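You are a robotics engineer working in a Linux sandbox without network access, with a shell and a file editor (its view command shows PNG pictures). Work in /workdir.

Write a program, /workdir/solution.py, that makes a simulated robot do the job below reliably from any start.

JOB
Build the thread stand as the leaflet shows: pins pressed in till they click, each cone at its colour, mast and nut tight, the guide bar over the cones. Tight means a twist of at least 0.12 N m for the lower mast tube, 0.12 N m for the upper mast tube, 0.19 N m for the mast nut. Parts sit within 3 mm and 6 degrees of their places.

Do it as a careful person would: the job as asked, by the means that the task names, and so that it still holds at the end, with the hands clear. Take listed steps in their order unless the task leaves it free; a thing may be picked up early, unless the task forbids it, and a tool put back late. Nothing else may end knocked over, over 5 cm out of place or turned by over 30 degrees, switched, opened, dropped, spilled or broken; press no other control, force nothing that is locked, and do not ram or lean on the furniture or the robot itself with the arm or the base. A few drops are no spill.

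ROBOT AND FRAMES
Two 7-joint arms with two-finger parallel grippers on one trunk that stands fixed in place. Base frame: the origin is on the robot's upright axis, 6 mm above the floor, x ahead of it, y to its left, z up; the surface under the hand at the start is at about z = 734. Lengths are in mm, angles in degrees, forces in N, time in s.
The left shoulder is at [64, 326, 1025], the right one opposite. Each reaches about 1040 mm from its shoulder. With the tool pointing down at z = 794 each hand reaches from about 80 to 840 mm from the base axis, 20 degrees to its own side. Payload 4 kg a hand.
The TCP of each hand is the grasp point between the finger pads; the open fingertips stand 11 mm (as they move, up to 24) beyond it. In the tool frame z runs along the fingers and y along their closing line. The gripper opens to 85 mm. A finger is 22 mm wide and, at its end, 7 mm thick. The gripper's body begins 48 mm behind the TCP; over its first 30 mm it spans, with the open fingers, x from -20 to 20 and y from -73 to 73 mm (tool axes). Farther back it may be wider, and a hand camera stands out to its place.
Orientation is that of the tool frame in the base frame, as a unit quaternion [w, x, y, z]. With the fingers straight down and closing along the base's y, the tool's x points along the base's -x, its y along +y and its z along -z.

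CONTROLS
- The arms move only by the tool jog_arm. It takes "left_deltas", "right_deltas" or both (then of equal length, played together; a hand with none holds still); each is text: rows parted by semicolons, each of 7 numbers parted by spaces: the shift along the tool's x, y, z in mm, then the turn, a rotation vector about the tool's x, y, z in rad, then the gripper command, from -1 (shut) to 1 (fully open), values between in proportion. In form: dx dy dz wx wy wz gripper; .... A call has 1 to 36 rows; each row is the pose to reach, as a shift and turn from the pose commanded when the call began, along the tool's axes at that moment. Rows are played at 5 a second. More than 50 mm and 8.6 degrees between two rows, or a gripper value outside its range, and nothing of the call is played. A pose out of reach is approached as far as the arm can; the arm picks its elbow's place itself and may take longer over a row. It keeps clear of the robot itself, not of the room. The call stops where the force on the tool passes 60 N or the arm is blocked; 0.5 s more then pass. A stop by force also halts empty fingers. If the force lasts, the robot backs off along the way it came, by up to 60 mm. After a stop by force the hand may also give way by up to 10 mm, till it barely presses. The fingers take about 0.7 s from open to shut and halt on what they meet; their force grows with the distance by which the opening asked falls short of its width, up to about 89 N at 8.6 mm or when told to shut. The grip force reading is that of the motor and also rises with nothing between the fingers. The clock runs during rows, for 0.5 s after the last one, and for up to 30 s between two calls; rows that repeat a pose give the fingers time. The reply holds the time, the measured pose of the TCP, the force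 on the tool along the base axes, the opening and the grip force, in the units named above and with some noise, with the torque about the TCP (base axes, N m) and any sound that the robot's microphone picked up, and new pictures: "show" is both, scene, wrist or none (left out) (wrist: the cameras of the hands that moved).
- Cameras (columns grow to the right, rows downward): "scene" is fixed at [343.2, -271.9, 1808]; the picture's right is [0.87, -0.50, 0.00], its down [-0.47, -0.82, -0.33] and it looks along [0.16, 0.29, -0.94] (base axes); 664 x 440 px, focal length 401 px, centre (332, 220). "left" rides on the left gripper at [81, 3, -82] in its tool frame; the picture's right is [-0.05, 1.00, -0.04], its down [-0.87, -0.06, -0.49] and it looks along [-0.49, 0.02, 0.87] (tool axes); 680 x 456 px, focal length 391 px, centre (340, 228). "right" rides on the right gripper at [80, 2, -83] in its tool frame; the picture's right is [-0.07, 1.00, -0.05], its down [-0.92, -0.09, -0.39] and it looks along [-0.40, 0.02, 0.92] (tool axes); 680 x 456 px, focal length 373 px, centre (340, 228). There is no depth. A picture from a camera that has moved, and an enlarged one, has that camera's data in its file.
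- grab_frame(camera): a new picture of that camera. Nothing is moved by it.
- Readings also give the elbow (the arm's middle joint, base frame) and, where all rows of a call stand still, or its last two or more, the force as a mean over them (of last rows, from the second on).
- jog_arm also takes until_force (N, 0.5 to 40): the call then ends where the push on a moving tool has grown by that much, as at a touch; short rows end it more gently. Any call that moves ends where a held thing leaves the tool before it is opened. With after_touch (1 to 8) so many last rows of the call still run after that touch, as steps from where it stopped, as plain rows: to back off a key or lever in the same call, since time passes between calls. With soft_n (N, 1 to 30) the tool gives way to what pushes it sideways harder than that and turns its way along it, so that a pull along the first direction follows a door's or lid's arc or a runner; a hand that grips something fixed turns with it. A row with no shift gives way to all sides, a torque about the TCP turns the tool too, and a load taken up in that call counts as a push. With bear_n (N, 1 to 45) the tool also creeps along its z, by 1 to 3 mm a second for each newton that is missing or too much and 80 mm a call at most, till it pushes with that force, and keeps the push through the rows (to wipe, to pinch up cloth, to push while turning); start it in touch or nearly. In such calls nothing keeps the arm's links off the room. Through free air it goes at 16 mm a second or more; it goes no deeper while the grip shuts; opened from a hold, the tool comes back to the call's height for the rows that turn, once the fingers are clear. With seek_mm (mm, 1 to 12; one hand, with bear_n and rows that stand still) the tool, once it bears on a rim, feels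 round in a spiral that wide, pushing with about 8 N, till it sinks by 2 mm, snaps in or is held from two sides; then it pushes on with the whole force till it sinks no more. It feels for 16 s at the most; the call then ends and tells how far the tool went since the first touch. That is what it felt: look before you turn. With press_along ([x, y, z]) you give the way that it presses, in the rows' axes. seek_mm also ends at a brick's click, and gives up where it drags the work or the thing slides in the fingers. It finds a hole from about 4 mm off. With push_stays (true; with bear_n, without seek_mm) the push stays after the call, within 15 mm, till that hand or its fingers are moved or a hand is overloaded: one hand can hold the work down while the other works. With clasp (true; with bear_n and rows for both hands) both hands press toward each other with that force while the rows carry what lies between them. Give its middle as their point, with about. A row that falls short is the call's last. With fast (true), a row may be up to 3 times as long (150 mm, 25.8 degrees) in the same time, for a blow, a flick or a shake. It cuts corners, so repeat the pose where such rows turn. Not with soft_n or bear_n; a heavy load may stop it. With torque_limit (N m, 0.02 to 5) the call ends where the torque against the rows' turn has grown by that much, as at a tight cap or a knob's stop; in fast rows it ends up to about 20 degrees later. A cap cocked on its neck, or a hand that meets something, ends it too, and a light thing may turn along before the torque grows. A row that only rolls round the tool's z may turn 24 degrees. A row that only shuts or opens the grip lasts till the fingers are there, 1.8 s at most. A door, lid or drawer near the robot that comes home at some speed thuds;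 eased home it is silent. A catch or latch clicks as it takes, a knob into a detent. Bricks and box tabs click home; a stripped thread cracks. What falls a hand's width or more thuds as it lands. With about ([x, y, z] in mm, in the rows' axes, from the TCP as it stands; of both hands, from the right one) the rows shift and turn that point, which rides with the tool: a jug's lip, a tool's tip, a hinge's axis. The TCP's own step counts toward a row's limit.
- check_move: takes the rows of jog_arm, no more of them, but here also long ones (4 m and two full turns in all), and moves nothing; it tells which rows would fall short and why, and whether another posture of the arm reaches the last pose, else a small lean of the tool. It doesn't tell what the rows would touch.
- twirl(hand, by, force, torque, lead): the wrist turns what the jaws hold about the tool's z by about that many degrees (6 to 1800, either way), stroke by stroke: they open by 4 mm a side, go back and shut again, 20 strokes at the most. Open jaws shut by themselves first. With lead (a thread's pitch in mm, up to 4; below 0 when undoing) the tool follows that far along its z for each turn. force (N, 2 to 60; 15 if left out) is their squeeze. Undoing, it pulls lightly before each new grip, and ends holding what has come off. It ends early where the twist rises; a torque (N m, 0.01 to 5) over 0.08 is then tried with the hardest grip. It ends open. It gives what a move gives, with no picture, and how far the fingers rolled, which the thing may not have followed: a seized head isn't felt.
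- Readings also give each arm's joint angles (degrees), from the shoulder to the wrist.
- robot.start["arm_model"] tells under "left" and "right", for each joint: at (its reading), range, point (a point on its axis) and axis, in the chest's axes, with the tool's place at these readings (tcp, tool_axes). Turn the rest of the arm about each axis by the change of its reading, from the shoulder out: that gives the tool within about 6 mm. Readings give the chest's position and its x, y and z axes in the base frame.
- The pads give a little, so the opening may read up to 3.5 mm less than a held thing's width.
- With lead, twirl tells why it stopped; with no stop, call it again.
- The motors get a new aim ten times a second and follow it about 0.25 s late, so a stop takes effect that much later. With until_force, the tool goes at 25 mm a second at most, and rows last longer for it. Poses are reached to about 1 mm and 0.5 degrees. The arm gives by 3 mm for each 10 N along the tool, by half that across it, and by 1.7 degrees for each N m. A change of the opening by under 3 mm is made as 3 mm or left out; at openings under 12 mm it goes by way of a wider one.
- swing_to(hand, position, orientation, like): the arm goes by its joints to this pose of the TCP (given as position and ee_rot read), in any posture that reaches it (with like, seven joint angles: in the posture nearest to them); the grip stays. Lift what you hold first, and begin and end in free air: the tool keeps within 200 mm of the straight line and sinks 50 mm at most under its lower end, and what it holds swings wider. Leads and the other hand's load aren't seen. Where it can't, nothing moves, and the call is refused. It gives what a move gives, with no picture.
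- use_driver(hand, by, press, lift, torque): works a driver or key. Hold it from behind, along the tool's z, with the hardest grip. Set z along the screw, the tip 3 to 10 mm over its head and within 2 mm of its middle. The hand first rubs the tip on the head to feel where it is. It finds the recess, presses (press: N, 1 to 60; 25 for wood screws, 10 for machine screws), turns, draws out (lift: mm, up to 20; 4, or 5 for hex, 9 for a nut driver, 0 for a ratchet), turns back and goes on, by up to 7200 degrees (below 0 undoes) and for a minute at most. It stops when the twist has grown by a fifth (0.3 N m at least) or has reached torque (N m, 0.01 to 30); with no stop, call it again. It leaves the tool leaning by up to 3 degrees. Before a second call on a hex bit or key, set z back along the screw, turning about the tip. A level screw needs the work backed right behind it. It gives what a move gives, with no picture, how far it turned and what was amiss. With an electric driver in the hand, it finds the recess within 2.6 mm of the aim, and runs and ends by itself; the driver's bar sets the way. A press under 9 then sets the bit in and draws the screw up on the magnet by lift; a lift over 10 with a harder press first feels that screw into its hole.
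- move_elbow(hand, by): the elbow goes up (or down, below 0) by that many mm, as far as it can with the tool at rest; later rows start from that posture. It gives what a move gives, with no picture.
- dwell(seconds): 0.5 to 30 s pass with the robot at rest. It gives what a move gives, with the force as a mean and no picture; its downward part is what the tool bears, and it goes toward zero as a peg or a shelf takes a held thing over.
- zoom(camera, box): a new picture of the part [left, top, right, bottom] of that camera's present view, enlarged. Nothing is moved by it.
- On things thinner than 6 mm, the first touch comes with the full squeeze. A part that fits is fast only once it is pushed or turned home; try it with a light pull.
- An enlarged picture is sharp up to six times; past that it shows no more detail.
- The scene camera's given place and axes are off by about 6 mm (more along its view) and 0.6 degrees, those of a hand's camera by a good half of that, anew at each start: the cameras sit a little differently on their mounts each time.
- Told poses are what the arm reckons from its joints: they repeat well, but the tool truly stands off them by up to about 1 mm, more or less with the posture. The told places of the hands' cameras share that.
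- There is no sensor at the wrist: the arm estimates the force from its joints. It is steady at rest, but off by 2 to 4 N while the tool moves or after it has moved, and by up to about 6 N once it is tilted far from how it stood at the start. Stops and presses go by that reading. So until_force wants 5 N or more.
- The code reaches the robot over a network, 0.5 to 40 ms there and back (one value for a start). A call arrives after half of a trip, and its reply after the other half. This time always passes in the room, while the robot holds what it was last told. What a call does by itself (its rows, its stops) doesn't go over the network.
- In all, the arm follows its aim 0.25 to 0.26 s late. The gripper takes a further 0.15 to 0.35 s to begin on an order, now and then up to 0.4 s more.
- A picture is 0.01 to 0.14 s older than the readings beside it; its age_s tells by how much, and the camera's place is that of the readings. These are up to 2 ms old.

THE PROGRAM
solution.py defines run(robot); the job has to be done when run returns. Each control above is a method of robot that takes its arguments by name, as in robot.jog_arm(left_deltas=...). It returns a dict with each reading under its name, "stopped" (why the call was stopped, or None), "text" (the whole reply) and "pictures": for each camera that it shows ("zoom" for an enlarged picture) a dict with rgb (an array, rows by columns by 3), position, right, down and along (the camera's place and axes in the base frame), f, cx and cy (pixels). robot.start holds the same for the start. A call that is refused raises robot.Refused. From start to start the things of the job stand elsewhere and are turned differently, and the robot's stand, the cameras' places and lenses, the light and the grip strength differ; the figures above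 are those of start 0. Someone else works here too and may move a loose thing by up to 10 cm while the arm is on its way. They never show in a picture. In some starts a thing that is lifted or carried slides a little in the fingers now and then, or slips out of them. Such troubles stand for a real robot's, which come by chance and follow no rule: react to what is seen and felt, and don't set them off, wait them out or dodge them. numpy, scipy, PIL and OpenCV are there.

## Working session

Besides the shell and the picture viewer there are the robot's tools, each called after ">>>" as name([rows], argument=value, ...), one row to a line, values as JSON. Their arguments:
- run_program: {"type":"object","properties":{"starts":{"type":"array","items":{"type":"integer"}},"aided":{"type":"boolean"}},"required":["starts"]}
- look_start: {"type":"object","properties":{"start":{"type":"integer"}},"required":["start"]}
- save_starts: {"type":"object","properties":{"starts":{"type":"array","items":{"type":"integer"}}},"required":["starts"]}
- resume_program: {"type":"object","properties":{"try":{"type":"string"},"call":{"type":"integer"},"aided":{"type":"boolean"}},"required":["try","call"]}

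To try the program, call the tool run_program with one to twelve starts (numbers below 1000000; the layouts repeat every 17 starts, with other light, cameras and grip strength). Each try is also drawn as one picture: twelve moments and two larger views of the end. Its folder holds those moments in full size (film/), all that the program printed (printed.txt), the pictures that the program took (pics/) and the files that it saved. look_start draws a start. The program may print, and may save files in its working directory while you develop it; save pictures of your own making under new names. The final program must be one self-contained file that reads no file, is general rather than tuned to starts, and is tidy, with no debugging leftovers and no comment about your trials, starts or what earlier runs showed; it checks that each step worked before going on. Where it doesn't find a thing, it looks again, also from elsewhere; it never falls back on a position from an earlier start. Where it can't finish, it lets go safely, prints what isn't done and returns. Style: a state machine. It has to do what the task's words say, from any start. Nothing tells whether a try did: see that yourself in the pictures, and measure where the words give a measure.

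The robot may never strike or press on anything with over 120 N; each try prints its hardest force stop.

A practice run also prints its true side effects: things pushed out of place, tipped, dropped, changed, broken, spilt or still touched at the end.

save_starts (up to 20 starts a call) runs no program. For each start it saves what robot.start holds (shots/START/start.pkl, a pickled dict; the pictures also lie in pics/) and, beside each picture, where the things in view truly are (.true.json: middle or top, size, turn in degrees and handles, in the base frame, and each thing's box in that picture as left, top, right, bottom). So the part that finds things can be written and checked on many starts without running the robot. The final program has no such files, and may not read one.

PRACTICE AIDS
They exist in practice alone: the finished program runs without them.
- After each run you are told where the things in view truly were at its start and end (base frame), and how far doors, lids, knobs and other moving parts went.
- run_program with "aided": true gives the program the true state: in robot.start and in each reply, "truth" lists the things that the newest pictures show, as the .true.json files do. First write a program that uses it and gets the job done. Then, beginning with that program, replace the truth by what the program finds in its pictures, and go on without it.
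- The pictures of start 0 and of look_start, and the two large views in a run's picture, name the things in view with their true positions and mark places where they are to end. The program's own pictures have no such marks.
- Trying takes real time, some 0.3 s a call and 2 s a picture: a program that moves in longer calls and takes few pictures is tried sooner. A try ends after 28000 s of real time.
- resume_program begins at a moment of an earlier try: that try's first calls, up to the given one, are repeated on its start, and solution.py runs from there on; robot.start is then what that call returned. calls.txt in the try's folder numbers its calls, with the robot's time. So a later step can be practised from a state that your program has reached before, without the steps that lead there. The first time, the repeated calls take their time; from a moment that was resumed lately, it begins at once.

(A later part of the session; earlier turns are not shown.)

```bash
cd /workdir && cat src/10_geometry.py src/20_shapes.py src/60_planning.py
```

```text
"""Builds the thread stand in the leaflet's order, with two arms.

The hands' cameras are calibrated against each other's pictures, and the parts are found by fitting
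their outlines to the edges in those pictures. One hand mounts a part while the other one watches.
The state machine at the end of this file checks each step, and looks anew for whatever is lost.
Lengths are in mm, angles in degrees, forces in N and twists in N m.
"""
import collections
import contextlib
import functools
import itertools
import re

import cv2
import numpy as np
from scipy import ndimage
from scipy.optimize import least_squares
from scipy.spatial import cKDTree
from scipy.spatial.transform import Rotation

UP = np.array([0.0, 0.0, 1.0])


# ---------------------------------------------------------------- geometry

def norm(v):
    return np.linalg.norm(v, axis=-1)


def unit(v):
    v = np.asarray(v, float)
    return v / np.maximum(norm(v), 1e-9)[..., None]


def dot(a, b):
    return np.einsum("...i,...i->...", a, b)


def turn(vector):
    """Rotation matrix of a rotation vector in degrees."""
    return Rotation.from_rotvec(np.array(vector, float), degrees=True).as_matrix()


def heading(angle):
    """Level unit vector at an azimuth in degrees."""
    a = np.radians(angle)
    return np.stack([np.cos(a), np.sin(a), np.zeros_like(a)], -1)


def azimuth(v):
    return np.degrees(np.arctan2(v[..., 1], v[..., 0]))


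def angle_between(a, b):
    return np.degrees(np.arctan2(norm(np.cross(a, b)), dot(a, b)))


def wrap(angle):
    return (angle + 180.0) % 360.0 - 180.0


def swing(a, b):
    """The shortest rotation that takes direction a to direction b."""
    axis = np.cross(a, b) + 1e-8 * np.cross(a, [0.6, 0.8, 0.0])
    return turn(unit(axis) * angle_between(a, b)[..., None])


class Pose:
    """A frame: its origin p and its axes, the columns of R."""

    def __init__(self, p=(0, 0, 0), R=None):
        self.p = np.array(p, float)
        self.R = np.eye(3) if R is None else np.array(R, float)

    @property
    def axis(self):
        return self.R[:, 2]

    @property
    def tilt(self):
        return angle_between(self.axis, UP)

    @property
    def angle(self):
        return np.degrees(Rotation.from_matrix(self.R).magnitude())

    def __mul__(self, other):
        return Pose(self.p + self.R @ other.p, self.R @ other.R)

    def inverse(self):
        return Pose(-self.R.T @ self.p, self.R.T)

    def at(self, local):
        return np.asarray(local, float) @ self.R.T + self.p

    def local(self, points):
        return (np.asarray(points, float) - self.p) @ self.R

    def shifted(self, by):
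        return Pose(self.p + by, self.R)

    def turned(self, R, about):
        return Pose(about + R @ (self.p - about), R @ self.R)

    def nudged(self, step):
        """Shifted and turned along its own axes, by mm and degrees."""
        return self * Pose(step[:3], turn(step[3:6]))


# ------------------------------------------------------------------- parts

# Lowest and highest hue (degrees), saturation and value (0 to 1) of each paint.
PAINTS = {
    "red": ((-28, 0.42, 0.15), (21, 1, 1)),
    "yellow": ((28, 0.30, 0.25), (72, 1, 1)),
    "green": ((80, 0.15, 0.10), (180, 1, 1)),
    "blue": ((195, 0.20, 0.15), (265, 1, 1)),
    "brass": ((20, 0.55, 0.15), (65, 1, 1)),
    "steel": ((-60, 0, 0.10), (300, 0.6, 1)),
    "pale": ((-60, 0, 0.5), (300, 0.4, 1)),
    "black": ((-60, 0, 0), (300, 0.4, 0.52)),
}
COLOURS = ("red", "yellow", "green", "blue")

# Sizes of a kit whose pins stand 64 mm apart. Profiles are (radius, height).
PIN = [(0, 0), (3.7, 0), (3.7, 10.1), (7.2, 10.1), (7.2, 13), (3.8, 13), (3.8, 71.9),
       (1.9, 76.3), (0, 76.3)]
TUBE = [(0, 0), (8.3, 0), (8.3, 4.2), (10.5, 4.2), (10.5, 15.2), (6.3, 15.2), (6.3, 96), (3.8, 96)]
LOWER = TUBE + [(3.8, 104.2), (2.9, 106.3), (0, 106.3)]
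UPPER = TUBE + [(3.8, 121), (2.9, 122.6), (0, 122.6)]
HOLDER = [(4.3, 0), (18.4, 0), (18.4, 3.9), (12.9, 3.9), (12.9, 19.5), (8.7, 30.8), (4.3, 30.8)]
CONE = [(13.5, 0), (21.1, 0), (21.1, 4.8), (25.7, 8.5), (17.9, 75.9), (11.5, 77.6),
        (10.4, 85.4), (7.6, 85.4)]
NUT = [(4.2, 0), (8.1, 0), (8.1, 4.3), (13.1, 4.3), (13.1, 13.6), (4.2, 13.6)]
ROW = (-96, -32, 32, 96)
BASE_HEIGHT, BOARD_HEIGHT = 17.3, 8.7

# A place to take a part by: an upright stretch of it, its width, and the ways the hand may face.
Grip = collections.namedtuple("Grip", "low high width yaws")


def line(a, b, spacing=4.0):
    """Points along an edge, each with the stretch of the edge that it stands for."""
    a, b = np.array(a, float), np.array(b, float)
    count = int(np.ceil(norm(b - a) / spacing))
    step = (b - a) / count
    return np.c_[a + np.outer(np.arange(count) + 0.5, step), np.tile(step, (count, 1))]


def ring(centre, radius):
    count = int(np.clip(2 * radius, 8, 32))
    out = radius * heading(np.arange(count) * 360 / count)
    return np.c_[centre + out, np.cross(UP, out) * 2 * np.pi / count]


def rectangle(centre, half_x, half_y, spacing=4.0):
    corners = np.array([(-1, -1, 0), (1, -1, 0), (1, 1, 0), (-1, 1, 0), (-1, -1, 0)])
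    corners = centre + corners * [half_x, half_y, 0]
    return np.vstack([line(a, b, spacing) for a, b in itertools.pairwise(corners)])


def facing(edges, eye, distance):
    """Those edges of a counterclockwise outline that the eye is at least that far outside of."""
    return edges[np.cross(eye - edges[:, :3], unit(edges[:, 3:]))[:, 2] > distance]


def sheet(centre, half_x, half_y, spacing=6.0):
    x, y = (np.linspace(-h, h, int(2 * h / spacing) + 2) for h in (half_x, half_y))
    return centre + np.array([(a, b, 0) for a in x for b in y])


def grounded(shape, R, level):
    """The pose of a shape that is turned by R and touches a level, with its middle over the origin."""
    p = -R @ shape.middle
    p[2] = level - (shape.skin @ R[2]).min()
    return Pose(p, R)


class Lathe:
    """A round part. Its frame has z along its axis and its origin in its foot.

    Put down with a lean of up to its slack, it rocks back onto its foot."""
    long_way, turns, standing_tilt = UP, range(0, 360, 10), 0

    def __init__(self, name, profile, paint, size, *grips):
        self.name = name
        self.r, self.z = size * np.array(profile, float).T
        self.radius, self.length = self.r.max(), self.z.max()
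        self.girth = max(5, 0.7 * self.radius_at(self.length / 2))
        self.middle = UP * self.length / 2
        self.core = self.middle + np.linspace(-UP, UP, 11) * max(0, self.length / 2 - 1.5 * self.girth)
        self.slim = self.length > 6 * self.radius
        self.handles = np.linspace(UP * 6, UP * (self.length - 6), 5) if self.slim else [self.middle]
        self.slack = 0 if self.slim else 0.6 * np.degrees(np.arctan2(self.r[1], self.length / 2))
        self.spots = [(paint, UP * self.length * share) for share in (0.3, 0.5, 0.7)]
        self.normals = unit(np.c_[np.diff(self.z), -np.diff(self.r)])
        corners = np.c_[self.r, 0 * self.r, self.z]
        self.flanks = np.vstack([line(a, b) for a, b, n in zip(corners, corners[1:], self.normals)
                                 if n[0] > 0.5])
        bends = np.diff(np.r_[-180, azimuth(self.normals), 180])
        self.rims = np.vstack([ring(UP * z, r) for r, z, bend in zip(self.r, self.z, bends)
                               if r > 0 and bend > 30])
        self.skin = np.vstack([self.rims, *(ring(UP * p[2], p[0]) for p in self.flanks)])[:, :3]
        self.grips = [Grip(UP * low, UP * high, 2 * self.radius_at(low + 3), self.turns)
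                      for low, high in size * np.array(grips)]

    def radius_at(self, z):
        return np.interp(z, self.z + 1e-6 * np.arange(len(self.z)), self.r, 0, 0)

    def edges(self, eye):
        """The outline and the rims that are seen from a point of its frame."""
        r, _, z, dr, _, dz = self.flanks.T
        cosine = (r + dr / dz * (eye[2] - z)) / max(norm(eye[:2]), 1e-6)
        parts = [self.rims]
        for side in (1, -1):
            out = heading(azimuth(eye) + side * np.degrees(np.arccos(np.clip(cosine, -1, 1))))
            flank = np.c_[out[:, :2] * r[:, None], z, out[:, :2] * dr[:, None], dz]
            parts.append(flank[abs(cosine) < 1])
        edges = np.vstack(parts)
        points = edges[:, :3]
        rays = unit(eye - points)
        nearest = -dot(points[:, :2], rays[:, :2]) / (dot(rays[:, :2], rays[:, :2]) + 1e-9)
        levels = np.unique(np.r_[self.z - 0.05, self.z + 0.05])
        ways = np.c_[(levels - points[:, 2:]) / (rays[:, 2:] + 1e-9), nearest, 1 + 0 * nearest]
        passed = points[:, None] + np.maximum(ways, 0)[..., None] * rays[:, None]
        inside = norm(passed[..., :2]) < self.radius_at(passed[..., 2]) - 0.2
        return edges[~(inside & (ways > 0.5)).any(1)]

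    def rest(self, tilt, way, level):
        return grounded(self, turn(heading(way + 90.0) * tilt), level)

    def lying_tilt(self):
        return min(range(80, 120), key=lambda tilt: self.rest(tilt, 0, 0).at(self.middle)[2])


class Base:
    """The base plate. Its origin is the middle of its top, x runs along the holes."""
    name, long_way, slim = "base", (1, 0, 0), False

    def __init__(self, size):
        self.middle = np.zeros(3)
        self.half = size * np.array([130.8, 50.3])
        self.holes = size * np.array([(x, -17.5, 0) for x in ROW])
        self.labels = size * np.array([(x, -43.1, 0) for x in ROW])
        self.stud = size * np.array([0, 34.85, 0])
        self.outline = np.vstack([rectangle(self.middle, *self.half, 12),
                                  *(ring(hole, 3.8 * size) for hole in self.holes),
                                  *(rectangle(p, 10.55 * size, 3.3 * size) for p in self.labels)])
        self.foot = rectangle(-16.5 * size * UP, *self.half, 12)
        for edges in (self.outline, self.foot):
            edges[:, 3:] = 4 * unit(edges[:, 3:])
        self.spots = [("pale", size * np.array([x, y, 0])) for x in (-115, 115) for y in (-30, 38)]
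        self.skin = np.vstack([sheet(self.middle, *self.half), self.stud + UP * 10 * size])
        self.grips = [Grip(self.stud + UP * 2, self.stud + UP * 9, 7.6 * size, Lathe.turns)]

    def edges(self, eye):
        """The top's outline, and the lower edges of the sides that face a point of its frame."""
        return np.vstack([self.outline, facing(self.foot, eye, 30)])

    def rest(self, tilt, way, level):
        return Pose(UP * (level + BASE_HEIGHT), turn(UP * way))


class Bar:
    """The guide bar. Its origin is the foot of its hub, its stem runs along -y.

    Only the brass rings round its eyelets tell its top from its underside."""
    name, long_way, turns = "guide bar", (1, 0, 0), [0]
    slim, slack, girth = False, 0, 5
    standing_tilt, lying_tilt = 3.7, 90

    def __init__(self, size):
        beam = rectangle((0, -52.3, 11.7), 108.4, 7.4, 8)
        beam = beam[(abs(beam[:, 0]) > 7) | (beam[:, 1] < -50)]
        stem = line((6.8, -45, 11.7), (6.8, -11, 11.7)), line((-6.8, -11, 11.7), (-6.8, -45, 11.7))
        rim = np.vstack([beam, *stem, ring(UP * 15.6, 10.6)])
        holes = np.vstack([ring(UP * 15.6, 4.2), *(ring((x, -52.3, 11.7), 3.3) for x in ROW)])
        self.top = [np.c_[size * edges[:, :3], 4 * unit(edges[:, 3:])] for edges in (rim, holes)]
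        self.underside = [np.c_[edges[:, :2], 15.6 * size - edges[:, 2], edges[:, 3:]] for edges in self.top]
        self.skin = np.vstack(self.top + self.underside)[:, :3]
        self.middle = size * np.array([0, -35, 7.8])
        self.eyelets = size * np.array([(x, -52.3, 11.7) for x in ROW])
        spots = [(0, -52.3), (-82, -52.3), (82, -52.3), (0, -15), (-48, -52.3), (48, -52.3), (0, -34)]
        self.core = size * np.array([(x, y, 11.7) for x, y in spots])
        self.spots = [("white", spot) for spot in self.core]
        along_beam = [(x, -52.3, 7.8) for x in (-102, -70, -35, 35, 70, 102)]
        self.handles = size * np.array([(0, 0, 7.8), *along_beam])
        places = [(0, -28.5, (90, 270))] + [(x, -52.3, (0, 180)) for x in (-30, 30)]
        self.grips = [Grip(size * np.array([x, y, 2]), size * np.array([x, y, 10]), 14 * size, yaws)
                      for x, y, yaws in places]

    def edges(self, eye):
        """The face that is toward a point of its frame, and the far edges of the sides that are."""
        near, far = (self.top, self.underside) if eye[2] > self.middle[2] else (self.underside, self.top)
        return np.vstack([*near, facing(far[0], eye, abs(eye[2]))])

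    def rest(self, tilt, way, level, slope=0):
        return grounded(self, Rotation.from_euler("xyz", [tilt, slope, way], True).as_matrix(), level)


# ---------------------------------------------------------------- planning

# Heights over the table and over a seat, spare opening round a part, and free space round the stand.
CRUISE, HOVER, LEEWAY, ELBOW_ROOM = 150.0, 18.0, 11.0, 260.0
# The most that a hand leans, and the side from which the idle hand watches.
MOST_LEAN, WATCH_YAW = 63.0, 110.0

# A way to take a part: the tool's pose, and the part's width between the fingers.
# In a rough grasp the part may turn as the fingers shut.
Grasp = collections.namedtuple("Grasp", "cost arm part pose width rough")


def gaps(points, boxes):
    """How near the points come to each of the boxes, up to 40 mm."""
    points = points[((points > boxes.min((0, 1)) - 40) & (points < boxes.max((0, 1)) + 40)).all(1)]
    outside = np.maximum(boxes[:, :1] - points, points - boxes[:, 1:]).clip(0)
    return np.sqrt(dot(outside, outside).min(1, initial=1600))


def cheapest(options):
    return min(options, key=lambda option: option[0], default=None)


class Planner:
    """Chooses poses and ways for the hands that are within reach and clear of things."""

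    def __init__(self, bench, arms):
        self.bench, self.arms, self.failed = bench, arms, []

    def raised(self, pose, load=None, height=CRUISE):
        """The pose, lifted till the hand and its load are that high over the table."""
        points = np.vstack([*corners(hand_boxes(40)), *([load.skin] if load else [])])
        return pose.shifted(UP * max(0, self.bench.table + height - pose.at(points)[:, 2].min()))

    @staticmethod
    def above(pose, load):
        """The pose, lifted till the open fingers are well over the part that they were round."""
        tips = pose.at(corners(hand_boxes(40)[:2]))[..., 2].min()
        return pose.shifted(UP * (pose.at(load.skin)[:, 2].max() + 28 - tips))

    def cost(self, arm, pose, width, load, obstacles, start):
        """How awkward it is to take up or put down a load at this pose; inf if it can't be."""
        if arm.strain(pose.p, pose.R) > 1:
            return np.inf
        boxes = hand_boxes(width + LEEWAY)
        body = pose.at(corners(boxes[8:]))
        floor = self.bench.table + np.where(WORK_AREA.read(self.bench.bare, body), 8, 30)
        stops = [pose, self.above(pose, load), self.raised(pose, load)]
        strain = arm.strain(np.array([stop.p for stop in stops]), pose.R).max()
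        if strain > 1 or (body[..., 2] < floor).any():
            return np.inf
        room = gaps(pose.local(obstacles), boxes)
        if room.min() < 1.5:
            return np.inf
        failures = sum(int(abs(pose.R[:, 1] @ bad.R[:, 1]) > 0.85) + int(pose.R[:, 0] @ bad.R[:, 0] > 0.85)
                       for bad in self.failed if norm(bad.p - pose.p) < 25)
        roll = abs(arm.posture(pose.p, pose.R)[2] - arm.posture(start.p, start.R)[2])
        return 2 * strain**2 + 4 * np.sum((1 - room / 10).clip(0) ** 3) + 1.5 * failures + roll / 1500

    @staticmethod
    def holds(part, tilts=None):
        """Poses of the tool at a part's grips, each with its width, its stretch and a rank."""
        shape, standing = part.shape, part.pose.tilt < 30
        tilts = tilts or (range(-45, 46, 9) if standing else range(-180, 180, 10))
        for rank, grip in enumerate(shape.grips[:2] if standing and shape.slim else shape.grips):
            stretch = part.pose.at(np.linspace(grip.low, grip.high, 20))
            tilt, yaw = np.array(list(itertools.product(tilts, grip.yaws)), float).T
            yaw += azimuth(part.pose.R[2]) * isinstance(shape, Lathe)
            for R in tool_axes(yaw, heading(yaw + 90) * tilt[:, None]):
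                pad = grip.low + UP * (11 * abs(R[2, 0]) + 10 * max(0, -R[2, 2]))
                pose = Pose(pad - R[:, 2] * (fingertip(grip.width) - 10), R)
                yield part.pose * pose, grip.width, stretch, rank * (6 if standing and shape.slim else 1)

    @staticmethod
    def rough_holds(part):
        """The like for pinching a part anywhere, only to bring it out into the open."""
        skin = part.skin
        for spot, yaw, tilt in itertools.product(part.pose.at(part.shape.handles), range(0, 360, 10),
                                                 range(-60, 61, 15)):
            R = tool_axes(yaw, heading(yaw + 90.0) * tilt)
            x, y, z = ((skin - spot) @ R).T
            for aside in (0, -7, 7):
                across = y[(abs(x - aside) < 12) & (z < 12)]
                width = np.ptp(across) if len(across) else OPEN
                if 5 < width < OPEN - 6:
                    offset = R @ [aside, across.min() + width / 2, 6 - fingertip(width)]
                    yield Pose(spot + offset, R), width, spot[None], width / 2 + norm(spot - part.middle) / 4

    def grasps(self, part, tilts=None, rough=False):
        """The ways to take a part, with the tool tilted against the part's axis."""
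        skin, options = part.skin, []
        ground = max(skin[:, 2].min(), self.bench.table - 0.5)
        obstacles, clutter = (points[norm(points - part.middle) < far] for points, far in
                              ((self.bench.obstacles(part), 330), (self.bench.clutter, 90)))
        for pose, width, stretch, rank in self.rough_holds(part) if rough else self.holds(part, tilts):
            if abs(pose.R[2, 1]) > 0.3 or -pose.axis[2] < np.cos(np.radians(MOST_LEAN)):
                continue
            boxes, tip = hand_boxes(width + LEEWAY), fingertip(width)
            lack = ground + 1.5 - pose.at(corners(hand_boxes(width)[:2]))[..., 2].min()
            pose = pose.shifted(UP * max(0, lack))
            x, _, z = pose.local(stretch).T
            bite = np.minimum(tip - z, 11 - abs(x)).max()
            if bite < 1 or gaps(pose.local(skin), boxes).min() < 1:
                continue
            x, y, z = pose.local(clutter).T
            snags = np.sum((abs(x) < 13) & (abs(abs(y) - boxes[0, 0, 1] - 3) < 8) & (z < tip))
            risk = (((180 - pose.tilt) / 35) ** 2 + 4 * abs(pose.R[2, 1]) + 1 / bite + 0.1 * rank
                    + 1.5 * snags / (snags + 10))
            load = Part(part.shape, pose.inverse() * part.pose)
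            for arm in self.arms:
                crossing = np.clip(arm.sign * (self.bench.base.middle - part.middle)[1] / 300, 0, 2)
                cost = self.cost(arm, pose, width, load, obstacles, arm.pose)
                if cost < np.inf:
                    cost += risk + crossing + 0.3 * (arm.watched is not None)
                    options.append(Grasp(cost, arm, part, pose, width, rough))
        return options

    def placing(self, arm, load, width, goal, obstacles, start):
        """The best pose of the tool to hold its load at the goal, with its cost, or None."""
        shape, kit, table, options = load.shape, self.bench.kit, self.bench.table, []
        staged = goal.at(shape.skin)[:, 2].min() < table + 1
        screwed = shape in (kit.lower, kit.upper, kit.nut) and not staged
        slack = staged * (shape.slack if goal.tilt < 1 else min(shape.slack, 10))
        most_lean = 30 if shape in (kit.bar, kit.nut) and not staged else MOST_LEAN
        fingers = corners(hand_boxes(width)[:8])
        for yaw, ease in itertools.product(shape.turns, {0, slack / 2, slack}):
            pose = goal * Pose(R=turn(UP * yaw)) * load.pose.inverse()
            lean = 180 - pose.tilt - ease
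            if not 0 <= lean < most_lean:
                continue
            if ease:
                pose = pose.turned(turn(unit(np.cross(UP, pose.axis)) * ease), goal.p)
                pose = pose.shifted(UP * (table - pose.at(load.skin)[:, 2].min()))
            if pose.at(fingers)[..., 2].min() > table - 3:
                hidden = (shape is kit.nut) * abs(pose.R[:, 1] @ heading(-WATCH_YAW * arm.sign))
                cost = (self.cost(arm, pose, width, load, obstacles, start) + (lean / 45) ** 2
                        + ease / 40 + 0.9 * (screwed and lean > 3) + 0.3 * hidden)
                options += [(cost, pose)] if cost < np.inf else []
        return cheapest(options)

    def transfer(self, grasps, goal):
        """The grasp that is best for bringing a part to the goal, or None."""
        best, placings = None, {}
        for grasp in sorted(grasps, key=lambda grasp: grasp.cost):
            if best and grasp.cost > best.cost:
                break
            load = Part(grasp.part.shape, grasp.pose.inverse() * grasp.part.pose)
            hold = (grasp.arm, *np.r_[load.pose.p, load.middle, 20 * load.pose.axis].round())
            if hold not in placings:
                placings[hold] = self.placing(grasp.arm, load, grasp.width, goal,
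                                              self.bench.obstacles(grasp.part), grasp.pose)
            if placings[hold] and (not best or grasp.cost + placings[hold][0] < best.cost):
                best = grasp._replace(cost=grasp.cost + placings[hold][0])
        return best

    def stages(self, part, stance):
        """The part at bare spots of the table, tilted as in the stance; the handiest first."""
        shape, table = part.shape, self.bench.table
        ways = range(0, 360, 30 if isinstance(shape, Bar) else 60 if 5 < stance.tilt < 175 else 360)
        rests = [grounded(shape, turn(UP * way) @ stance.R, table) for way in ways]
        room = ndimage.distance_transform_edt(self.bench.bare) * WORK_AREA.step
        others = cKDTree(self.bench.obstacles(part)[:, :2])
        places = WORK_AREA.points(np.argwhere(room[::8, ::8] > 15) * 8)
        free = np.minimum(WORK_AREA.read(room, places), others.query(places[:, :2])[0]).clip(0, 70)
        costs = (norm((places - part.middle)[:, :2]) + 1.5 * norm((places - [520, 0, 0]) * [1, 0.7, 0])
                 - 4 * free)
        if self.bench.buried():
            costs += 5 * (ELBOW_ROOM - norm((places - self.bench.base.middle)[:, :2])).clip(0)
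        used = {rest: [] for rest in rests}
        for place, rest in itertools.product(places[np.argsort(costs)], rests):
            stage = Part(shape, rest.shifted(place))
            if (all(norm(place - other) > 90 for other in used[rest])
                    and WORK_AREA.read(room, stage.skin).min() > 8
                    and others.query(stage.skin[::5, :2])[0].min() > 20):
                used[rest].append(place)
                yield stage

    def way_round(self, part, seat):
        """A grasp and a place to put a part down, from where it can be taken better."""
        def options(grasps, stance):
            for stage in itertools.islice(self.stages(part, stance), 10 if stance.tilt < 1 else 60):
                grasp = onward = self.transfer(grasps, stage.pose)
                if grasp and stance is not part.pose:
                    stood = upright.shifted(stage.middle * [1, 1, 0])
                    goal = stood if stance is flat and not shape.slim else seat
                    onward = self.transfer(self.grasps(stage), goal)
                if onward:
                    yield grasp.cost + onward.cost, grasp, stage.pose

        shape = part.shape
        upright, flat = self.bench.stances(shape)
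        stands = not shape.slim or part.pose.tilt < 5
        for rough, stances in (False, [upright, flat] if stands else [flat]), (True, [part.pose]):
            grasps = self.grasps(part, rough=rough)
            for stance in stances if grasps else ():
                option = cheapest(itertools.islice(options(grasps, stance), 4))
                if option:
                    return option[1:]
        return None, None

    def clear(self, arm, pose, obstacles, margin):
        """Whether the hand and its load keep that far from everything."""
        room = gaps(pose.local(obstacles), hand_boxes(max(arm.opening, arm.width))).min()
        if arm.load:
            skin = arm.load.shape.skin
            box = np.array([[skin.min(0), skin.max(0)]])
            room = min(room, gaps((pose * arm.load.pose).local(obstacles), box)[0])
        return room > margin

    def routes(self, arm, goal, obstacles):
        """Stops that lead up, across and down to the goal; the lowest way first."""
        def climb(pose, height):
            top = self.raised(pose, arm.load, height)
            span = top.p - WRIST * top.axis - arm.shoulder
            excess = span[2] - np.sqrt(max(STRETCH**2 - span[:2] @ span[:2], 0))
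            if excess <= 0 or top.p[2] < pose.p[2] + 1:
                return [top]
            inward = norm(span[:2]) - np.sqrt(STRETCH**2 - span[2] ** 2)
            return [top.shifted(-UP * min(excess, top.p[2] - pose.p[2])),
                    top.shifted(-inward * heading(azimuth(span)))]

        for height in np.arange(CRUISE, 360, 40):
            up, down = climb(arm.pose, height), climb(goal, height)[::-1]
            across = [up[-1], *arm.course([up[-1], down[0]], 25, 12)]
            if all(self.clear(arm, pose, obstacles, 15) for pose in across):
                yield [*up, *down, goal]

    def viewpoints(self, arm, target, yaw, slant, distance):
        """Poses near the wanted one from which the camera looks at the target."""
        obstacles = self.bench.hazards()
        for farther, aside, flatter in itertools.product(
                (0, 70, 140, 220, 320), (0, -15, 15, -30, 30, -50, 50), (0, -7, 7, -15)):
            pose = arm.viewpoint(target, yaw + aside * arm.sign, slant + flatter, distance + farther)
            if (arm.strain(pose.p, pose.R) < 0.9 and arm.posture(pose.p, pose.R)[0] > 380
                    and self.raised(pose, arm.load).p[2] == pose.p[2]
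                    and self.clear(arm, pose, obstacles, 30)):
                yield pose

    def apart(self, arm, pose, other, way):
        """Whether an arm at a pose leaves room for the other one on its way."""
        def bones(arm, pose):
            hand = pose.at([(0, 0, 0), (80, 0, -90), (0, 0, -100), (0, 0, -200), (0, 0, -WRIST)])
            return np.vstack([hand, np.linspace(hand[-1], arm.shoulder + UP * 450, 8)[1:4]])

        passed = np.vstack([bones(other, stop) for stop in way])
        return norm(bones(arm, pose)[:, None] - passed).min() > 215

    def shortfall(self, base):
        """By how much the arms fail to get a hand upright over the mast, with the base here."""
        wrist = (base * self.bench.kit.steps[-1].seat).p + UP * (75 + WRIST)
        return min(norm(wrist - arm.shoulder) for arm in self.arms) - STRETCH

    def drag(self):
        """The shortest pull on the base's stud that brings it within reach over bare table."""
        base, options = self.bench.base, []
        for way in heading(np.arange(90.0, 271.0, 10.0)):
            pose = base.pose
            for length in range(5, 200, 5):
                stud = pose.at(base.shape.stud)
                lever = stud - pose.p
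                trail = np.degrees(np.cross(lever, 5 * way)[2] / (85**2 + lever @ lever))
                pose = pose.turned(turn(UP * trail), stud).shifted(5 * way)
                if not WORK_AREA.read(self.bench.bare, pose.at(base.shape.skin)).all():
                    break
                options.append((length + 5 * max(0, self.shortfall(pose) + 12), length * way))
        return cheapest(options)
```

```bash
cd /workdir && sed -n 1,330p src/70_builder.py
```

```text
# ----------------------------------------------------------- state machine

MOST_STATES, MOST_SETBACKS = 600, 30
MOST_TRIES, MOST_SURVEYS, MOST_DRAGS = 10, 4, 6

# The arm reads a twist only coarsely, so it aims that much over what the job asks for.
TWIST_MARGIN = 0.33
# The nut drags the guide bar along as it tightens, so the bar is set that far the other way.
BAR_LEAD = 0.8


class Builder:
    """Builds the stand. Each state is a method that returns the next state."""

    def __init__(self, robot):
        self.robot = robot
        self.arms = [Arm(robot, side) for side in ("left", "right")]
        self.bench = Bench()
        self.planner = Planner(self.bench, self.arms)
        self.step = self.grasp = self.stage = self.place = self.placed = self.spot = None
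        self.fast = False
        self.setbacks = self.surveys = self.fumbles = self.drags = self.swivels = 0

    def run(self):
        """Goes from state to state. Whatever goes wrong in one leads to the state recover."""
        state = self.begin
        for _ in range(MOST_STATES):
            if state == self.finish or self.setbacks > MOST_SETBACKS:
                break
            try:
                LOG('>', state.__name__)
                state = state()
            except Exception as setback:
                LOG('!!BUG', __import__('traceback').format_exc()) if not isinstance(setback, Setback) else 0
                print(f"Setback: {setback}")
                self.setbacks += 1
                state = self.recover
        self.finish()

    # Moving and looking

    def other(self, arm):
        return self.arms[arm is self.arms[0]]

    def post_watcher(self, watcher, way=()):
        """Puts an arm out of the other arm's way; if it can be, where it looks at the stand."""
        planner, worker = self.planner, self.other(watcher)
        way = [worker.pose, *way]
        stand = self.bench.base.middle + UP * 130 if self.bench.base else np.array([650, 0, 850])
        watcher.opening = 0 if watcher.load else OPEN
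        for aside in (0, 200, 400, 600):
            target = stand + aside * heading(WATCH_YAW * watcher.sign)
            if (watcher.watched is not None and norm(watcher.watched - target) < 40
                    and planner.apart(watcher, watcher.pose, worker, way)):
                return
            for pose in planner.viewpoints(watcher, target, WATCH_YAW * watcher.sign, 63, 500):
                if planner.apart(watcher, pose, worker, way):
                    stops = next(planner.routes(watcher, pose, self.bench.hazards()), None)
                    if stops and watcher.can_follow(watcher.course([watcher.pose, *stops])):
                        watcher.move(*stops, brisk=not watcher.load)
                        if watcher.twisted:
                            watcher.unfold(pose)
                        watcher.watched = target
                        return
        raise Setback(f"the {watcher.side} arm can't make way")

    def go(self, arm, goal, then=None):
        """Moves a hand to a goal, provided that it can go on to the pose then."""
        opening, arm.watched = arm.opening, None
        if arm.twisted:
            with contextlib.suppress(Setback, self.robot.Refused):
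                self.post_watcher(arm)
        arm.opening, arm.watched = opening, None
        self.planner.failed.append(then or goal)
        obstacles = self.bench.obstacles() if then else self.bench.hazards()
        for stops in itertools.islice(self.planner.routes(arm, goal, obstacles), 2):
            way = arm.course([arm.pose, *stops, then or goal])
            self.post_watcher(self.other(arm), way)
            if arm.can_follow(way):
                self.planner.failed.pop()
                return arm.move(*stops, brisk=not (arm.load or then))
        raise Setback(f"the {arm.side} arm finds no way")

    def look_from(self, arm, sights, extent=None):
        """Pictures for those of the sights (target, yaw, slant, distance) that the arm gets to."""
        views = []
        arm.opening = 0 if arm.load else OPEN
        for sight in sights:
            for pose in itertools.islice(self.planner.viewpoints(arm, *sight), 0, 9, 4):
                with contextlib.suppress(Setback):
                    self.go(arm, pose)
                    views.append(arm.snap(sight[0], extent))
                    break
        return views

    def look_round(self, target, extent=None):
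        """Pictures of a point from several sides."""
        views = []
        for arm in sorted(self.arms, key=lambda arm: (bool(arm.load), norm(target - arm.shoulder))):
            if len(views) < 4:
                spins = np.array([-130, -45, 45, 130]) * (1 if arm.sign * arm.joints[6] > 0 else -1)
                views += self.look_from(arm, [(target, azimuth(target - arm.shoulder) + spin, 27, 310)
                                              for spin in spins], extent)
        return views

    def look_all_over(self):
        views = [view for arm in self.arms for view in self.look_from(arm, self.tour(arm))]
        self.surveys += 1
        return views

    def look_with_both(self, target, extent):
        """A picture from the working hand, and an enlarged one of a point from the other hand."""
        arm, watcher = self.arm, self.other(self.arm)
        self.post_watcher(watcher)
        near, far = arm.snap(), watcher.snap(target, extent)
        far.blank(arm.pose, hand_boxes(arm.width))
        return near, far

    def base_turned(self):
        """Looks whether the base has turned about the mast since it was last seen."""
        return abs(self.bench.track_base(self.look_with_both(self.bench.base.middle, 130), LIKELY)) > 1.2

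    def look_at_seat(self, part):
        """Looks with both hands at a part near its seat. Returns the pictures and the seat."""
        bench, step = self.bench, self.step
        near, far = self.look_with_both((part.middle + bench.seat(step).p) / 2, 90)
        screens = [part, *bench.parts()]
        base_seen = bench.check_base([near], part)
        seat, support = bench.seat(step), bench.base
        if step.onto:
            support = Part(step.onto.shape, bench.seat(step.onto))
            screens = [other for other in screens if norm(other.pose.p - support.pose.p) > 1]
            seen = fit(support, [near], (2, 1, 0.7), (0.5, 0.5, 0), screens=screens)
            if seen.score > LIKELY:
                seat, support = seat.shifted(seen.middle - support.middle), seen
            LOG('support', seen.score, seen.pose.p-bench.seat(step.onto).p)
        anchor = max((fit(thing, [far], (4, 2, 1, 0.7), (2, 2, 2), screens=screens)
                      for thing in (support, bench.base)), key=lambda thing: min(thing.score, FAIR))
        LOG('anchor', anchor.shape.name, anchor.score, anchor.middle-(support if anchor.shape is support.shape else bench.base).middle)
        if anchor.score > LIKELY:
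            known = support if anchor.shape is support.shape else bench.base
            far.camera = far.camera.shifted(known.middle - anchor.middle)
        elif not base_seen:
            SHOW([near, far], [part, support, bench.base])
            raise bench.base_lost()
        return [near, far], seat

    def hover(self):
        """The tool's pose over the seat; over the mast it stands back, for its camera to see the tip."""
        back = 12 * (self.step.number > CONES_STEP) * heading(azimuth(self.place.R[:, 0]))
        return self.place.shifted(UP * (HOVER + self.step.mouth) - back)

    def missed(self, part, how):
        """Forgets a part that could not be taken, so that it is looked for anew."""
        self.bench.loose.remove(part)
        self.spot = part.middle
        if self.grasp:
            self.planner.failed.append(self.grasp.pose)
        if part.score < FAIR:
            self.bench.doubted.append(part)
        return Setback(f"the {part.shape.name} {how}")

    # States

    def begin(self):
        """Brings each arm to its own side, with its elbow up."""
        for arm in self.arms[::-1]:
            pose = arm.viewpoint(*self.tour(arm)[0])
            if arm.joints[1] < 0:
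                arm.unfold(pose)
            else:
                arm.move(pose, brisk=True)
        return self.survey

    def tour(self, arm):
        """Sights that cover an arm's side of the table; they differ from survey to survey."""
        sights = [(np.array([830, 0, 830]), yaw * arm.sign, 55, 560) for yaw in (145, 122)]
        row = (500, 280, 60) if arm.sign > 0 else (-580, -320, -60)
        for k, spin in enumerate((130, 0, -130)):
            for y in row[::(-1) ** k]:
                target = np.array([570, y, 745]) + 50 * bool(self.surveys) * heading(130.0 * self.surveys)
                sights.append((target, azimuth(target - arm.shoulder) + spin * arm.sign, 25, 370))
        return sights

    def survey(self):
        """Looks over the whole table for the base and the parts."""
        bench, first = self.bench, not self.bench.base
        views = self.look_all_over()
        if first:
            bench.leaflet = find_leaflet(calibrate(self.arms, views), bench.table)
        bench.find_base(views)
        if first:
            refine_calibration(self.arms, views, [bench.base])
        if self.surveys == MOST_SURVEYS - 1:
            bench.doubted = []
        bench.check_parts(views, bench.loose)
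        bench.find_parts(views, anywhere=not self.step or self.surveys == MOST_SURVEYS)
        if first:
            refine_calibration(self.arms, views, [bench.base, *bench.loose])
            bench.check_parts(views, bench.loose)
        bench.map_table(views)
        LOG('size', bench.kit.size, 'table', bench.table, bench.base.pose.p, bench.base.pose.tilt, len(views), [(p.shape.name, p.middle.round().tolist(), round(float(p.score),2), round(p.pose.tilt)) for p in bench.loose])
        return self.inspect

    def inspect(self):
        """Looks closely at what may be a missing part. While one is missing, it surveys anew."""
        bench, scores = self.bench, {}
        for suspect in filter(bench.has_room, bench.suspects):
            seen = bench.examine(self.look_round(suspect.middle, 35 + suspect.extent), suspect)
            if seen.score > FAIR:
                suspect.pose, scores[suspect] = seen.pose, seen.score
            else:
                bench.doubted.append(suspect)
            if seen.score > CLEAR:
                bench.accept([suspect], 0)
        for suspect in sorted(scores, key=scores.get, reverse=True):
            bench.accept([suspect], 0)
        if not any(map(bench.missing, bench.kit.shapes)):
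            self.surveys = 0
        elif self.surveys < MOST_SURVEYS:
            return self.survey
        return self.choose

    def choose(self):
        """Picks the leaflet's next step, a part for it, and the way to take that part."""
        bench, planner = self.bench, self.planner
        if not bench.due():
            return self.finish
        if planner.shortfall(bench.base.pose) > -4 and self.drags < MOST_DRAGS and not bench.mounted():
            return self.fetch_base
        if bench.buried():
            return self.dig_out
        self.step = step = max(bench.due(), key=lambda step: (
            bench.urgency(step), norm(bench.seat(step).p - self.arms[step.number % 2].shoulder)))
        step.tries += 1
        parts = [part for part in bench.loose if part.shape is step.shape]
        if step.tries > MOST_TRIES or not parts:
            return self.finish
        parts = [part for part in parts if bench.urgency(step, [part]) == bench.urgency(step)]
        self.stage = None
        if bench.on_seat(parts[0], step):
            self.grasp = cheapest(planner.grasps(parts[0], [0]) or planner.grasps(parts[0]))
        else:
            self.grasp = planner.transfer(sum(map(planner.grasps, parts), []), bench.seat(step))
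            if not self.grasp:
                self.grasp, self.stage = planner.way_round(parts[0], bench.seat(step))
        if self.grasp:
            return self.approach
        step.buried = step.number > CONES_STEP
        if bench.buried():
            return self.dig_out
        raise self.missed(parts[0], "can't be taken by either hand")

    def dig_out(self):
        """Puts a part that has fallen among the cones on the table, or else the nearest cone."""
        bench, step = self.bench, self.bench.buried()
        part = next(part for part in bench.loose if part.shape is step.shape)
        cones = [cone for cone in bench.kit.steps if cone.done and cone.number == CONES_STEP]
        cones.sort(key=lambda cone: norm(bench.seat(cone).p - part.middle))
        step.tries += 1
        for other in [step, *cones] if step.tries <= MOST_TRIES else ():
            thing = part if other is step else Part(other.shape, bench.seat(other))
            self.grasp, self.stage = self.planner.way_round(thing, bench.seat(other))
            if self.grasp:
                bench.loose += [thing] if other.done else []
                self.step, other.done = other, False
                return self.approach
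        step.buried = False
        raise self.missed(part, "can't be taken by either hand")

    def fetch_base(self):
        """Draws the base nearer by its stud, so that a hand can turn the nut on the mast."""
        bench = self.bench
        self.drags += 1
        grasps, pull = self.planner.grasps(bench.base), self.planner.drag()
        if not (grasps and pull):
            raise Setback("the base can't be drawn nearer")
        grasp = min(grasps, key=lambda grasp: grasp.cost - 4 * abs(grasp.pose.R[:, 1] @ unit(pull[1])))
        self.arm = arm = grasp.arm
        arm.opening = 50
        self.go(arm, grasp.pose.shifted(UP * 60), grasp.pose)
        stud = bench.base.pose.at(bench.kit.base.stud)
        bench.track_base([arm.snap()])
        pose = grasp.pose.shifted(bench.base.pose.at(bench.kit.base.stud) - stud)
        arm.grip(grasp.width + LEEWAY)
        arm.move(pose.shifted(UP * 15))
        arm.feel(pose)
        arm.grip(0)
        bench.base_lost()
        if abs(arm.width - grasp.width) > 3:
            raise Setback("the base's stud is not between the fingers")
        start = arm.pose
        arm.jog(arm.course([start, start.shifted(pull[1])], 6), until_force=30)
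        bench.base.pose = bench.base.pose.shifted((arm.pose.p - start.p) * [1, 1, 0])
        LOG('drag', pull, bench.base.pose.p)
        arm.grip(50)
        arm.move(arm.pose.shifted(UP * 90))
        bench.track_base([arm.snap()])
        return self.choose

    def approach(self):
        """Brings the hand over the part, and looks whether that is still there."""
        _, arm, part, pose, width, _ = self.grasp
        LOG('PLAN', part.shape.name, arm.side, self.grasp.cost, pose.p, 'lean', 180-pose.tilt, 'urg', self.bench.urgency(self.step), 'rough' if self.grasp.rough else '', self.stage and self.stage.p)
        self.arm, self.spot, self.fumbles = arm, part.middle, 0
        load = Part(part.shape, pose.inverse() * part.pose)
        arm.opening = min(width + LEEWAY, OPEN)
        self.go(arm, self.planner.above(pose, load), pose)
        view = arm.snap(part.middle, 35 + part.extent)
        seen = fit(part, [view], (3, 2, 1, 0.7, 0.7), (2, 2, 0.05), (0.02, 0.02, 1),
                   screens=self.bench.beside(part))
        LOG('seen', seen.support, seen.score, part.score, seen.middle-part.middle); SHOW([view], [seen])
        if view.sees(part) and seen.support < LIKELY or norm(seen.middle - part.middle) > 4:
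            raise self.missed(part, "is not where it was")
        self.grasp, part.pose = self.grasp._replace(pose=seen.pose * load.pose.inverse()), seen.pose
        return self.take

    def take(self):
        """Lowers the fingers round the part, for a low one down to its ground, and shuts them."""
        _, arm, part, pose, width, rough = self.grasp
        ground = max(part.skin[:, 2].min(), self.bench.table - 0.5)
        low = pose.at(corners(hand_boxes(arm.width)))[..., 2].min() < ground + 2
        arm.feel(pose.shifted(-UP * 2 * low))
        if norm(arm.pose.p - pose.p + UP * low) > 2.5 + low:
            raise self.missed(part, "has no room for the fingers beside it")
        hold = arm.pose.inverse() * part.pose
        LOG('down', low, arm.pose.p - pose.p) if low else 0
        arm.grip(0)
```

```bash
cd /workdir && sed -n 330,610p src/70_builder.py
```

```text
        arm.grip(0)
        LOG('width', arm.width, width, hold.p)
        if arm.width < 4 or not rough and abs(arm.width - width) > 2.5 + 0.1 * width:
            raise self.missed(part, "is not between the fingers")
        arm.load, arm.clicked = Part(part.shape, hold), False
        self.bench.loose.remove(part)
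        return self.fasten if self.bench.on_seat(part, self.step) and not self.stage else self.lift

    def lift(self):
        """Lifts a part gently if it is at the stand, and leaves it if it is caught there."""
        arm, bench, step, start = self.arm, self.bench, self.step, self.arm.pose
        free = not bench.urgency(step, [arm.held]) or self.planner.clear(arm, start, bench.obstacles(), 30)
        if not free and arm.feel(start.shifted(UP * (30 + step.mouth))):
            arm.move(start, step=4)
            arm.load = None
            self.planner.failed.append(start)
            raise Setback(f"the {step.shape.name} is caught")
        return self.carry if self.fumbles < 3 else self.set_aside

    def carry(self):
        """Brings the part over its seat, or over the spot where it is to be put down."""
        arm, step = self.arm, self.step
        option = self.planner.placing(arm, arm.load, arm.width, self.stage or self.bench.seat(step),
                                      self.bench.obstacles(), arm.pose)
        if not option:
            raise Setback(f"the {step.shape.name} can't be put in place as it is held")
        self.place = option[1]
        LOG('place', option[0], self.place.p, 180-self.place.tilt, arm.posture(self.place.p, self.place.R))
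        step.begun = True
        self.go(arm, self.place.shifted(UP * HOVER) if self.stage else self.hover(), self.place)
        return self.put_down if self.stage else self.align

    def put_down(self):
        """Lowers the hand till the part or the fingers touch the table, and lets go."""
        arm = self.arm
        tips = arm.pose.at(corners(hand_boxes(arm.width)))[..., 2].min()
        arm.feel(arm.pose.shifted(UP * (self.bench.table - 2 - tips)))
        LOG('put', arm.pose.p - self.place.p)
        self.spot, arm.load = arm.pose.p, None
        arm.grip(arm.width + LEEWAY)
        arm.move(arm.pose.shifted(UP * 50), step=15)
        return self.search

    def set_aside(self):
        """Finds a spot of the table for a part that can't be mounted as it is held."""
        arm, planner = self.arm, self.planner
        part, obstacles = arm.held, self.bench.obstacles()
        upright, flat = self.bench.stances(part.shape)
        for stance in [flat, part.pose] if part.shape.slim else [upright, flat, part.pose]:
            for stage in itertools.islice(planner.stages(part, stance), 24):
                if planner.placing(arm, arm.load, arm.width, stage.pose, obstacles, arm.pose):
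                    self.stage = stage.pose
                    return self.carry
        raise Setback(f"there is no spot for the {part.shape.name}")

    def align(self):
        """Measures where the seat is and, unless the hand hides it, how the part sits in the fingers."""
        def fitted(pose, reaches):
            return fit(Part(step.shape, pose), views, reaches, (2, 0.5, 2), (0.5, 3, 0.5),
                       axes=arm.pose.R, screens=self.bench.mounted())

        arm, step, far = self.arm, self.step, (8, 6, 4, 3, 2, 1, 0.7, 0.7)
        for _ in range(3):
            part = arm.held
            views, seat = self.look_at_seat(part)
            fits = [fitted(part.pose, far[4:]), fitted(part.pose, far)]
            if likeliest(fits).score < GOOD:
                pivot = arm.pose.at(UP * (fingertip(arm.width) - 12))
                fits += [fitted(part.pose.shifted(-UP * sag), far) for sag in (-8, 8, 16, 24, 32, 40)]
                fits += [fitted(part.pose.turned(turn(angle * arm.pose.R[:, 1]), pivot), far)
                         for angle in range(-99, 100, 11)]
            held = likeliest(fits)
            if held.score < GOOD:
                held = fits[0] if fits[0].score > FAINT else part
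            LOG('held', likeliest(fits).score, held.score, arm.pose.local(held.pose.p)-arm.load.pose.p, angle_between(held.pose.axis, part.pose.axis), 'off', held.pose.p-seat.p, arm.width); SHOW(views, [held, self.bench.base, *self.bench.mounted()])
            arm.load.pose = arm.pose.inverse() * held.pose
            if held.pose.tilt > 7:
                raise Setback(f"the {step.shape.name} has turned in the fingers")
            R = seat.R @ held.pose.R.T if isinstance(step.shape, Bar) else swing(held.pose.axis, seat.axis)
            self.place = arm.pose.turned(R, held.pose.p).shifted(seat.p - held.pose.p)
            if norm(held.skin - part.skin).max() < 3:
                return self.insert
            hover = self.hover()
            arm.move(arm.pose.shifted(UP * max(0, hover.p[2] - arm.pose.p[2])), hover)
        raise Setback(f"the {step.shape.name} keeps shifting in the fingers")

    def insert(self):
        """Lowers the part onto its seat, and feels for the way in if it catches."""
        arm, step, place = self.arm, self.step, self.place

        def caught():
            return arm.pose.p[2] - place.p[2] > step.play + np.clip((step.mouth - step.play) * 0.6, 0.5, 3)

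        arm.move(place.shifted(UP * (step.mouth + 5)), step=8)
        arm.feel(place.shifted(-6 * UP))
        LOG('height', arm.pose.p - place.p)
        if arm.pose.p[2] < place.p[2] - 4 and not arm.clicked:
            raise Setback(f"the {step.shape.name} has given way in the fingers")
        if caught():
            arm.bear(12, 4)
            LOG('BEAR', arm.pose.p - place.p)
        height = np.inf
        while caught() and step.mouth > step.play + 2 and arm.pose.p[2] < height - 3:
            height = arm.pose.p[2]
            arm.bear(10, 3, seek_mm=2.5)
            LOG('SEEK', arm.pose.p - place.p)
            arm.feel(Pose([*arm.pose.p[:2], place.p[2] - 4], arm.pose.R))
        if caught():
            raise Setback(f"the {step.shape.name} does not go onto its seat")
        return self.fasten

    def fasten(self):
        """Chooses what makes the part fast; a screwed part has to be held along the tool's axis."""
        kit, step, load = self.bench.kit, self.step, self.arm.load
        self.placed, self.fast = self.arm.held, not step.play
        if step.shape is kit.pin:
            return self.press
        if step.shape is kit.bar:
            return self.swivel
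        centred = load.pose.tilt > 177.5 and norm(load.pose.at(step.shape.grips[0].high)[:2]) < 1.2
        return self.screw if step.twist and centred else self.release

    def press(self):
        """Presses a pin till it clicks. All force is used only with the fingertips on its collar."""
        arm, seat = self.arm, self.bench.seat(self.step)
        lean, lever = 180 - arm.pose.tilt, norm(arm.load.pose.p)
        firmly = lean < 20 and lever < 50 or self.bench.on_seat(self.grasp.part, self.step)
        for force in (22, 34, 45) if firmly else (22,):
            if not arm.clicked:
                arm.bear(force, 5, INWARD)
                LOG('press', force, round(lean), round(lever), arm.clicked, (arm.pose * arm.load.pose).p - seat.p, _R.last[arm.side+'_wrist_force'])
        if firmly and not arm.clicked:
            arm.jog([arm.pose.shifted(-UP * depth) for depth in (1, 2, 3, 4, 5, 6, 6, 6)])
            LOG('PUSH', arm.clicked, _R.last[arm.side+'_wrist_force'], _R.last['stopped'])
        arm.bear(5, 4, INWARD)
        self.placed.pose, self.fast = seat.shifted(UP * 3 * (not arm.clicked)), firmly or arm.clicked
        return self.release

    def swivel(self):
        """Turns the guide bar about the mast till it is over the cones."""
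        arm, bar = self.arm, self.placed.pose
        R = turn(UP * wrap(azimuth(self.bench.base.pose.R[:, 0]) + BAR_LEAD - azimuth(bar.R[:, 0])))
        arm.move(arm.pose.turned(R, bar.p), step=2)
        self.placed.pose = bar.turned(R, bar.p)
        return self.release

    def screw(self):
        """Spins the part home, stroke by stroke. Once it is felt to seat, a short turn bears that out."""
        arm, step, seated = self.arm, self.step, self.step.screwed
        left = (max(0, self.placed.pose.p[2] - self.bench.seat(step).p[2]) + 2.5) * 360 / PITCH
        arm.load, self.spot = None, arm.pose.p
        while left > 0 and not self.fast:
            checking = seated
            if arm.roll_ahead < (20 if checking else 60):
                arm.grip(self.grasp.width + LEEWAY)
                wound_back = arm.pose.R @ turn(UP * (arm.roll_ahead - STROKE))
                arm.move(Pose([*self.spot[:2], arm.pose.p[2]], wound_back))
            rolled, seated = arm.spin(20 if checking else min(arm.roll_ahead, STROKE))
            left -= max(rolled, 100)
            self.fast = checking and (seated or self.base_turned())
        self.fast, step.screwed = self.fast or seated or step.screwed, True
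        return self.tighten

    def tighten(self):
        """Turns on with the hardest grip, till the twist is ample, or the base or the pads slide."""
        arm, ample = self.arm, self.step.twist + TWIST_MARGIN
        arm.grip(0)
        idle = arm.twist
        self.base_turned()
        for _ in range(7):
            tight = arm.wrench(4, np.clip(idle + ample - arm.twist, 0.2, ample))
            LOG('tighten', arm.twist - idle, tight, arm.joints[6])
            if self.base_turned() or tight:
                break
        self.placed.pose = self.bench.seat(self.step)
        return self.release

    def release(self):
        """Lets go of the part on its seat, and lifts the hand off it."""
        arm = self.arm
        arm.load, self.spot = None, arm.pose.p
        arm.grip(self.grasp.width + LEEWAY)
        arm.move(self.planner.above(arm.pose, Part(self.step.shape, arm.pose.inverse() * self.placed.pose)),
                 step=20)
        return self.verify

    def verify(self):
        """Looks whether the part is home. One that only rests on its seat is taken anew."""
        bench, step = self.bench, self.step
        views, seat = self.look_at_seat(self.placed)
        part = fit(self.placed, views, (4, 3, 2, 1, 0.7, 0.7), (1, 1, 2), (1, 1, 2),
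                   screens=bench.beside(self.placed))
        error = seat.inverse() * part.pose
        LOG('VERIFY', step.shape.name, part.score, error.p, error.tilt, azimuth(error.R[:, 0]), self.fast); SHOW(views, [part])
        if part.score < DIM or not bench.on_seat(part, step):
            raise Setback(f"the {step.shape.name} is not on its seat")
        unheard = step.shape is bench.kit.pin and not self.arm.clicked
        step.done = self.fast and error.p[2] < (1.2 if unheard else 2.6)
        if not step.done:
            bench.loose.append(part)
        return self.check_bar if step.number >= BAR_STEP else self.choose

    def check_bar(self):
        """Looks whether the guide bar is over the cones. If not, it is to be set right anew."""
        bench, (step, nut) = self.bench, self.bench.kit.steps[-2:]
        self.base_turned()
        seat = bench.seat(step)
        views = self.look_with_both(seat.at(step.shape.middle), 130)
        bar = likeliest(fit(Part(step.shape, seat.turned(turn(UP * angle), seat.p)), views,
                            (5, 3, 2, 1, 1), (1, 1, 1), (2, 2, 3)) for angle in range(-60, 21, 5))
        askew = azimuth(seat.R.T @ bar.pose.R[:, 0]) - (0 if nut.done else BAR_LEAD)
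        LOG('BAR', bar.score, askew, bar.pose.tilt, seat.local(bar.pose.p)); SHOW(views, [bar])
        if step.done and bar.score > LIKELY and abs(askew) > (5 if nut.done else 1.5 + 0.5 * self.swivels):
            bench.loose += [bar, self.placed] if nut.done else [bar]
            step.done = nut.done = False
            self.swivels += 1
        return self.choose

    def recover(self):
        """Goes on from whatever a setback has left."""
        arm, bench = self.arm, self.bench
        if not bench.base:
            return self.survey if self.surveys < MOST_SURVEYS else self.finish
        if arm.opening == 0:
            arm.grip(0)
            if not arm.load or arm.width < max(4, 0.35 * self.grasp.width):
                arm.load, self.spot = None, arm.pose.p
                arm.grip(arm.width + LEEWAY)
        if not bench.base.score:
            return self.find_base if self.surveys < MOST_SURVEYS else self.finish
        if not arm.load:
            return self.choose if self.spot is None else self.search
        self.fumbles += 1
        return self.lift if self.fumbles < 7 else self.finish

    def find_base(self):
        """Looks for the base round where it was, then all over the table."""
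        try:
            self.bench.find_base(self.look_round(self.bench.base.middle))
        except Setback:
            self.bench.find_base(self.look_all_over())
        return self.recover

    def search(self):
        """Looks again round the spot where a part was lost or put down."""
        bench, spot = self.bench, np.r_[self.spot[:2], self.bench.table + 20]
        views = self.look_round(spot)
        if sum(view.sees(bench.base) for view in views) > 1 and not bench.check_base(views):
            LOG('BASE MOVED')
            bench.base_lost()
            self.find_base()
        bench.check_parts(views, [part for part in bench.loose if norm((part.middle - spot)[:2]) < 110])
        bench.find_parts(views, around=spot)
        LOG('search', spot, len(views), [(p.shape.name, p.middle.round().tolist(), round(float(p.score),2), round(p.pose.tilt)) for p in bench.loose if norm(p.middle-spot)<230]); SHOW(views, bench.loose + bench.suspects[:1])
        return self.inspect

    def let_go(self):
        """Puts down what is still held: on bare table if it can be, else on what is under it."""
        with contextlib.suppress(Setback):
            self.set_aside()()
        for _ in range(2):
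            self.arm.feel(self.arm.pose.shifted(-100 * UP))
        self.put_down()

    def finish(self):
        """Takes the hands clear, and tells what is not done."""
            if self.arm.load:
                self.let_go()
        for arm in (self.arm, self.other(self.arm)):
                self.post_watcher(arm)
        kit = self.bench.kit
        undone = [step.shape.name for step in kit.steps if not step.done] if kit else ["the whole job"]
        print(f"Not done: {', '.join(undone)}." if undone else "The thread stand is built.")


def run(robot):
    Builder(robot).run()
```

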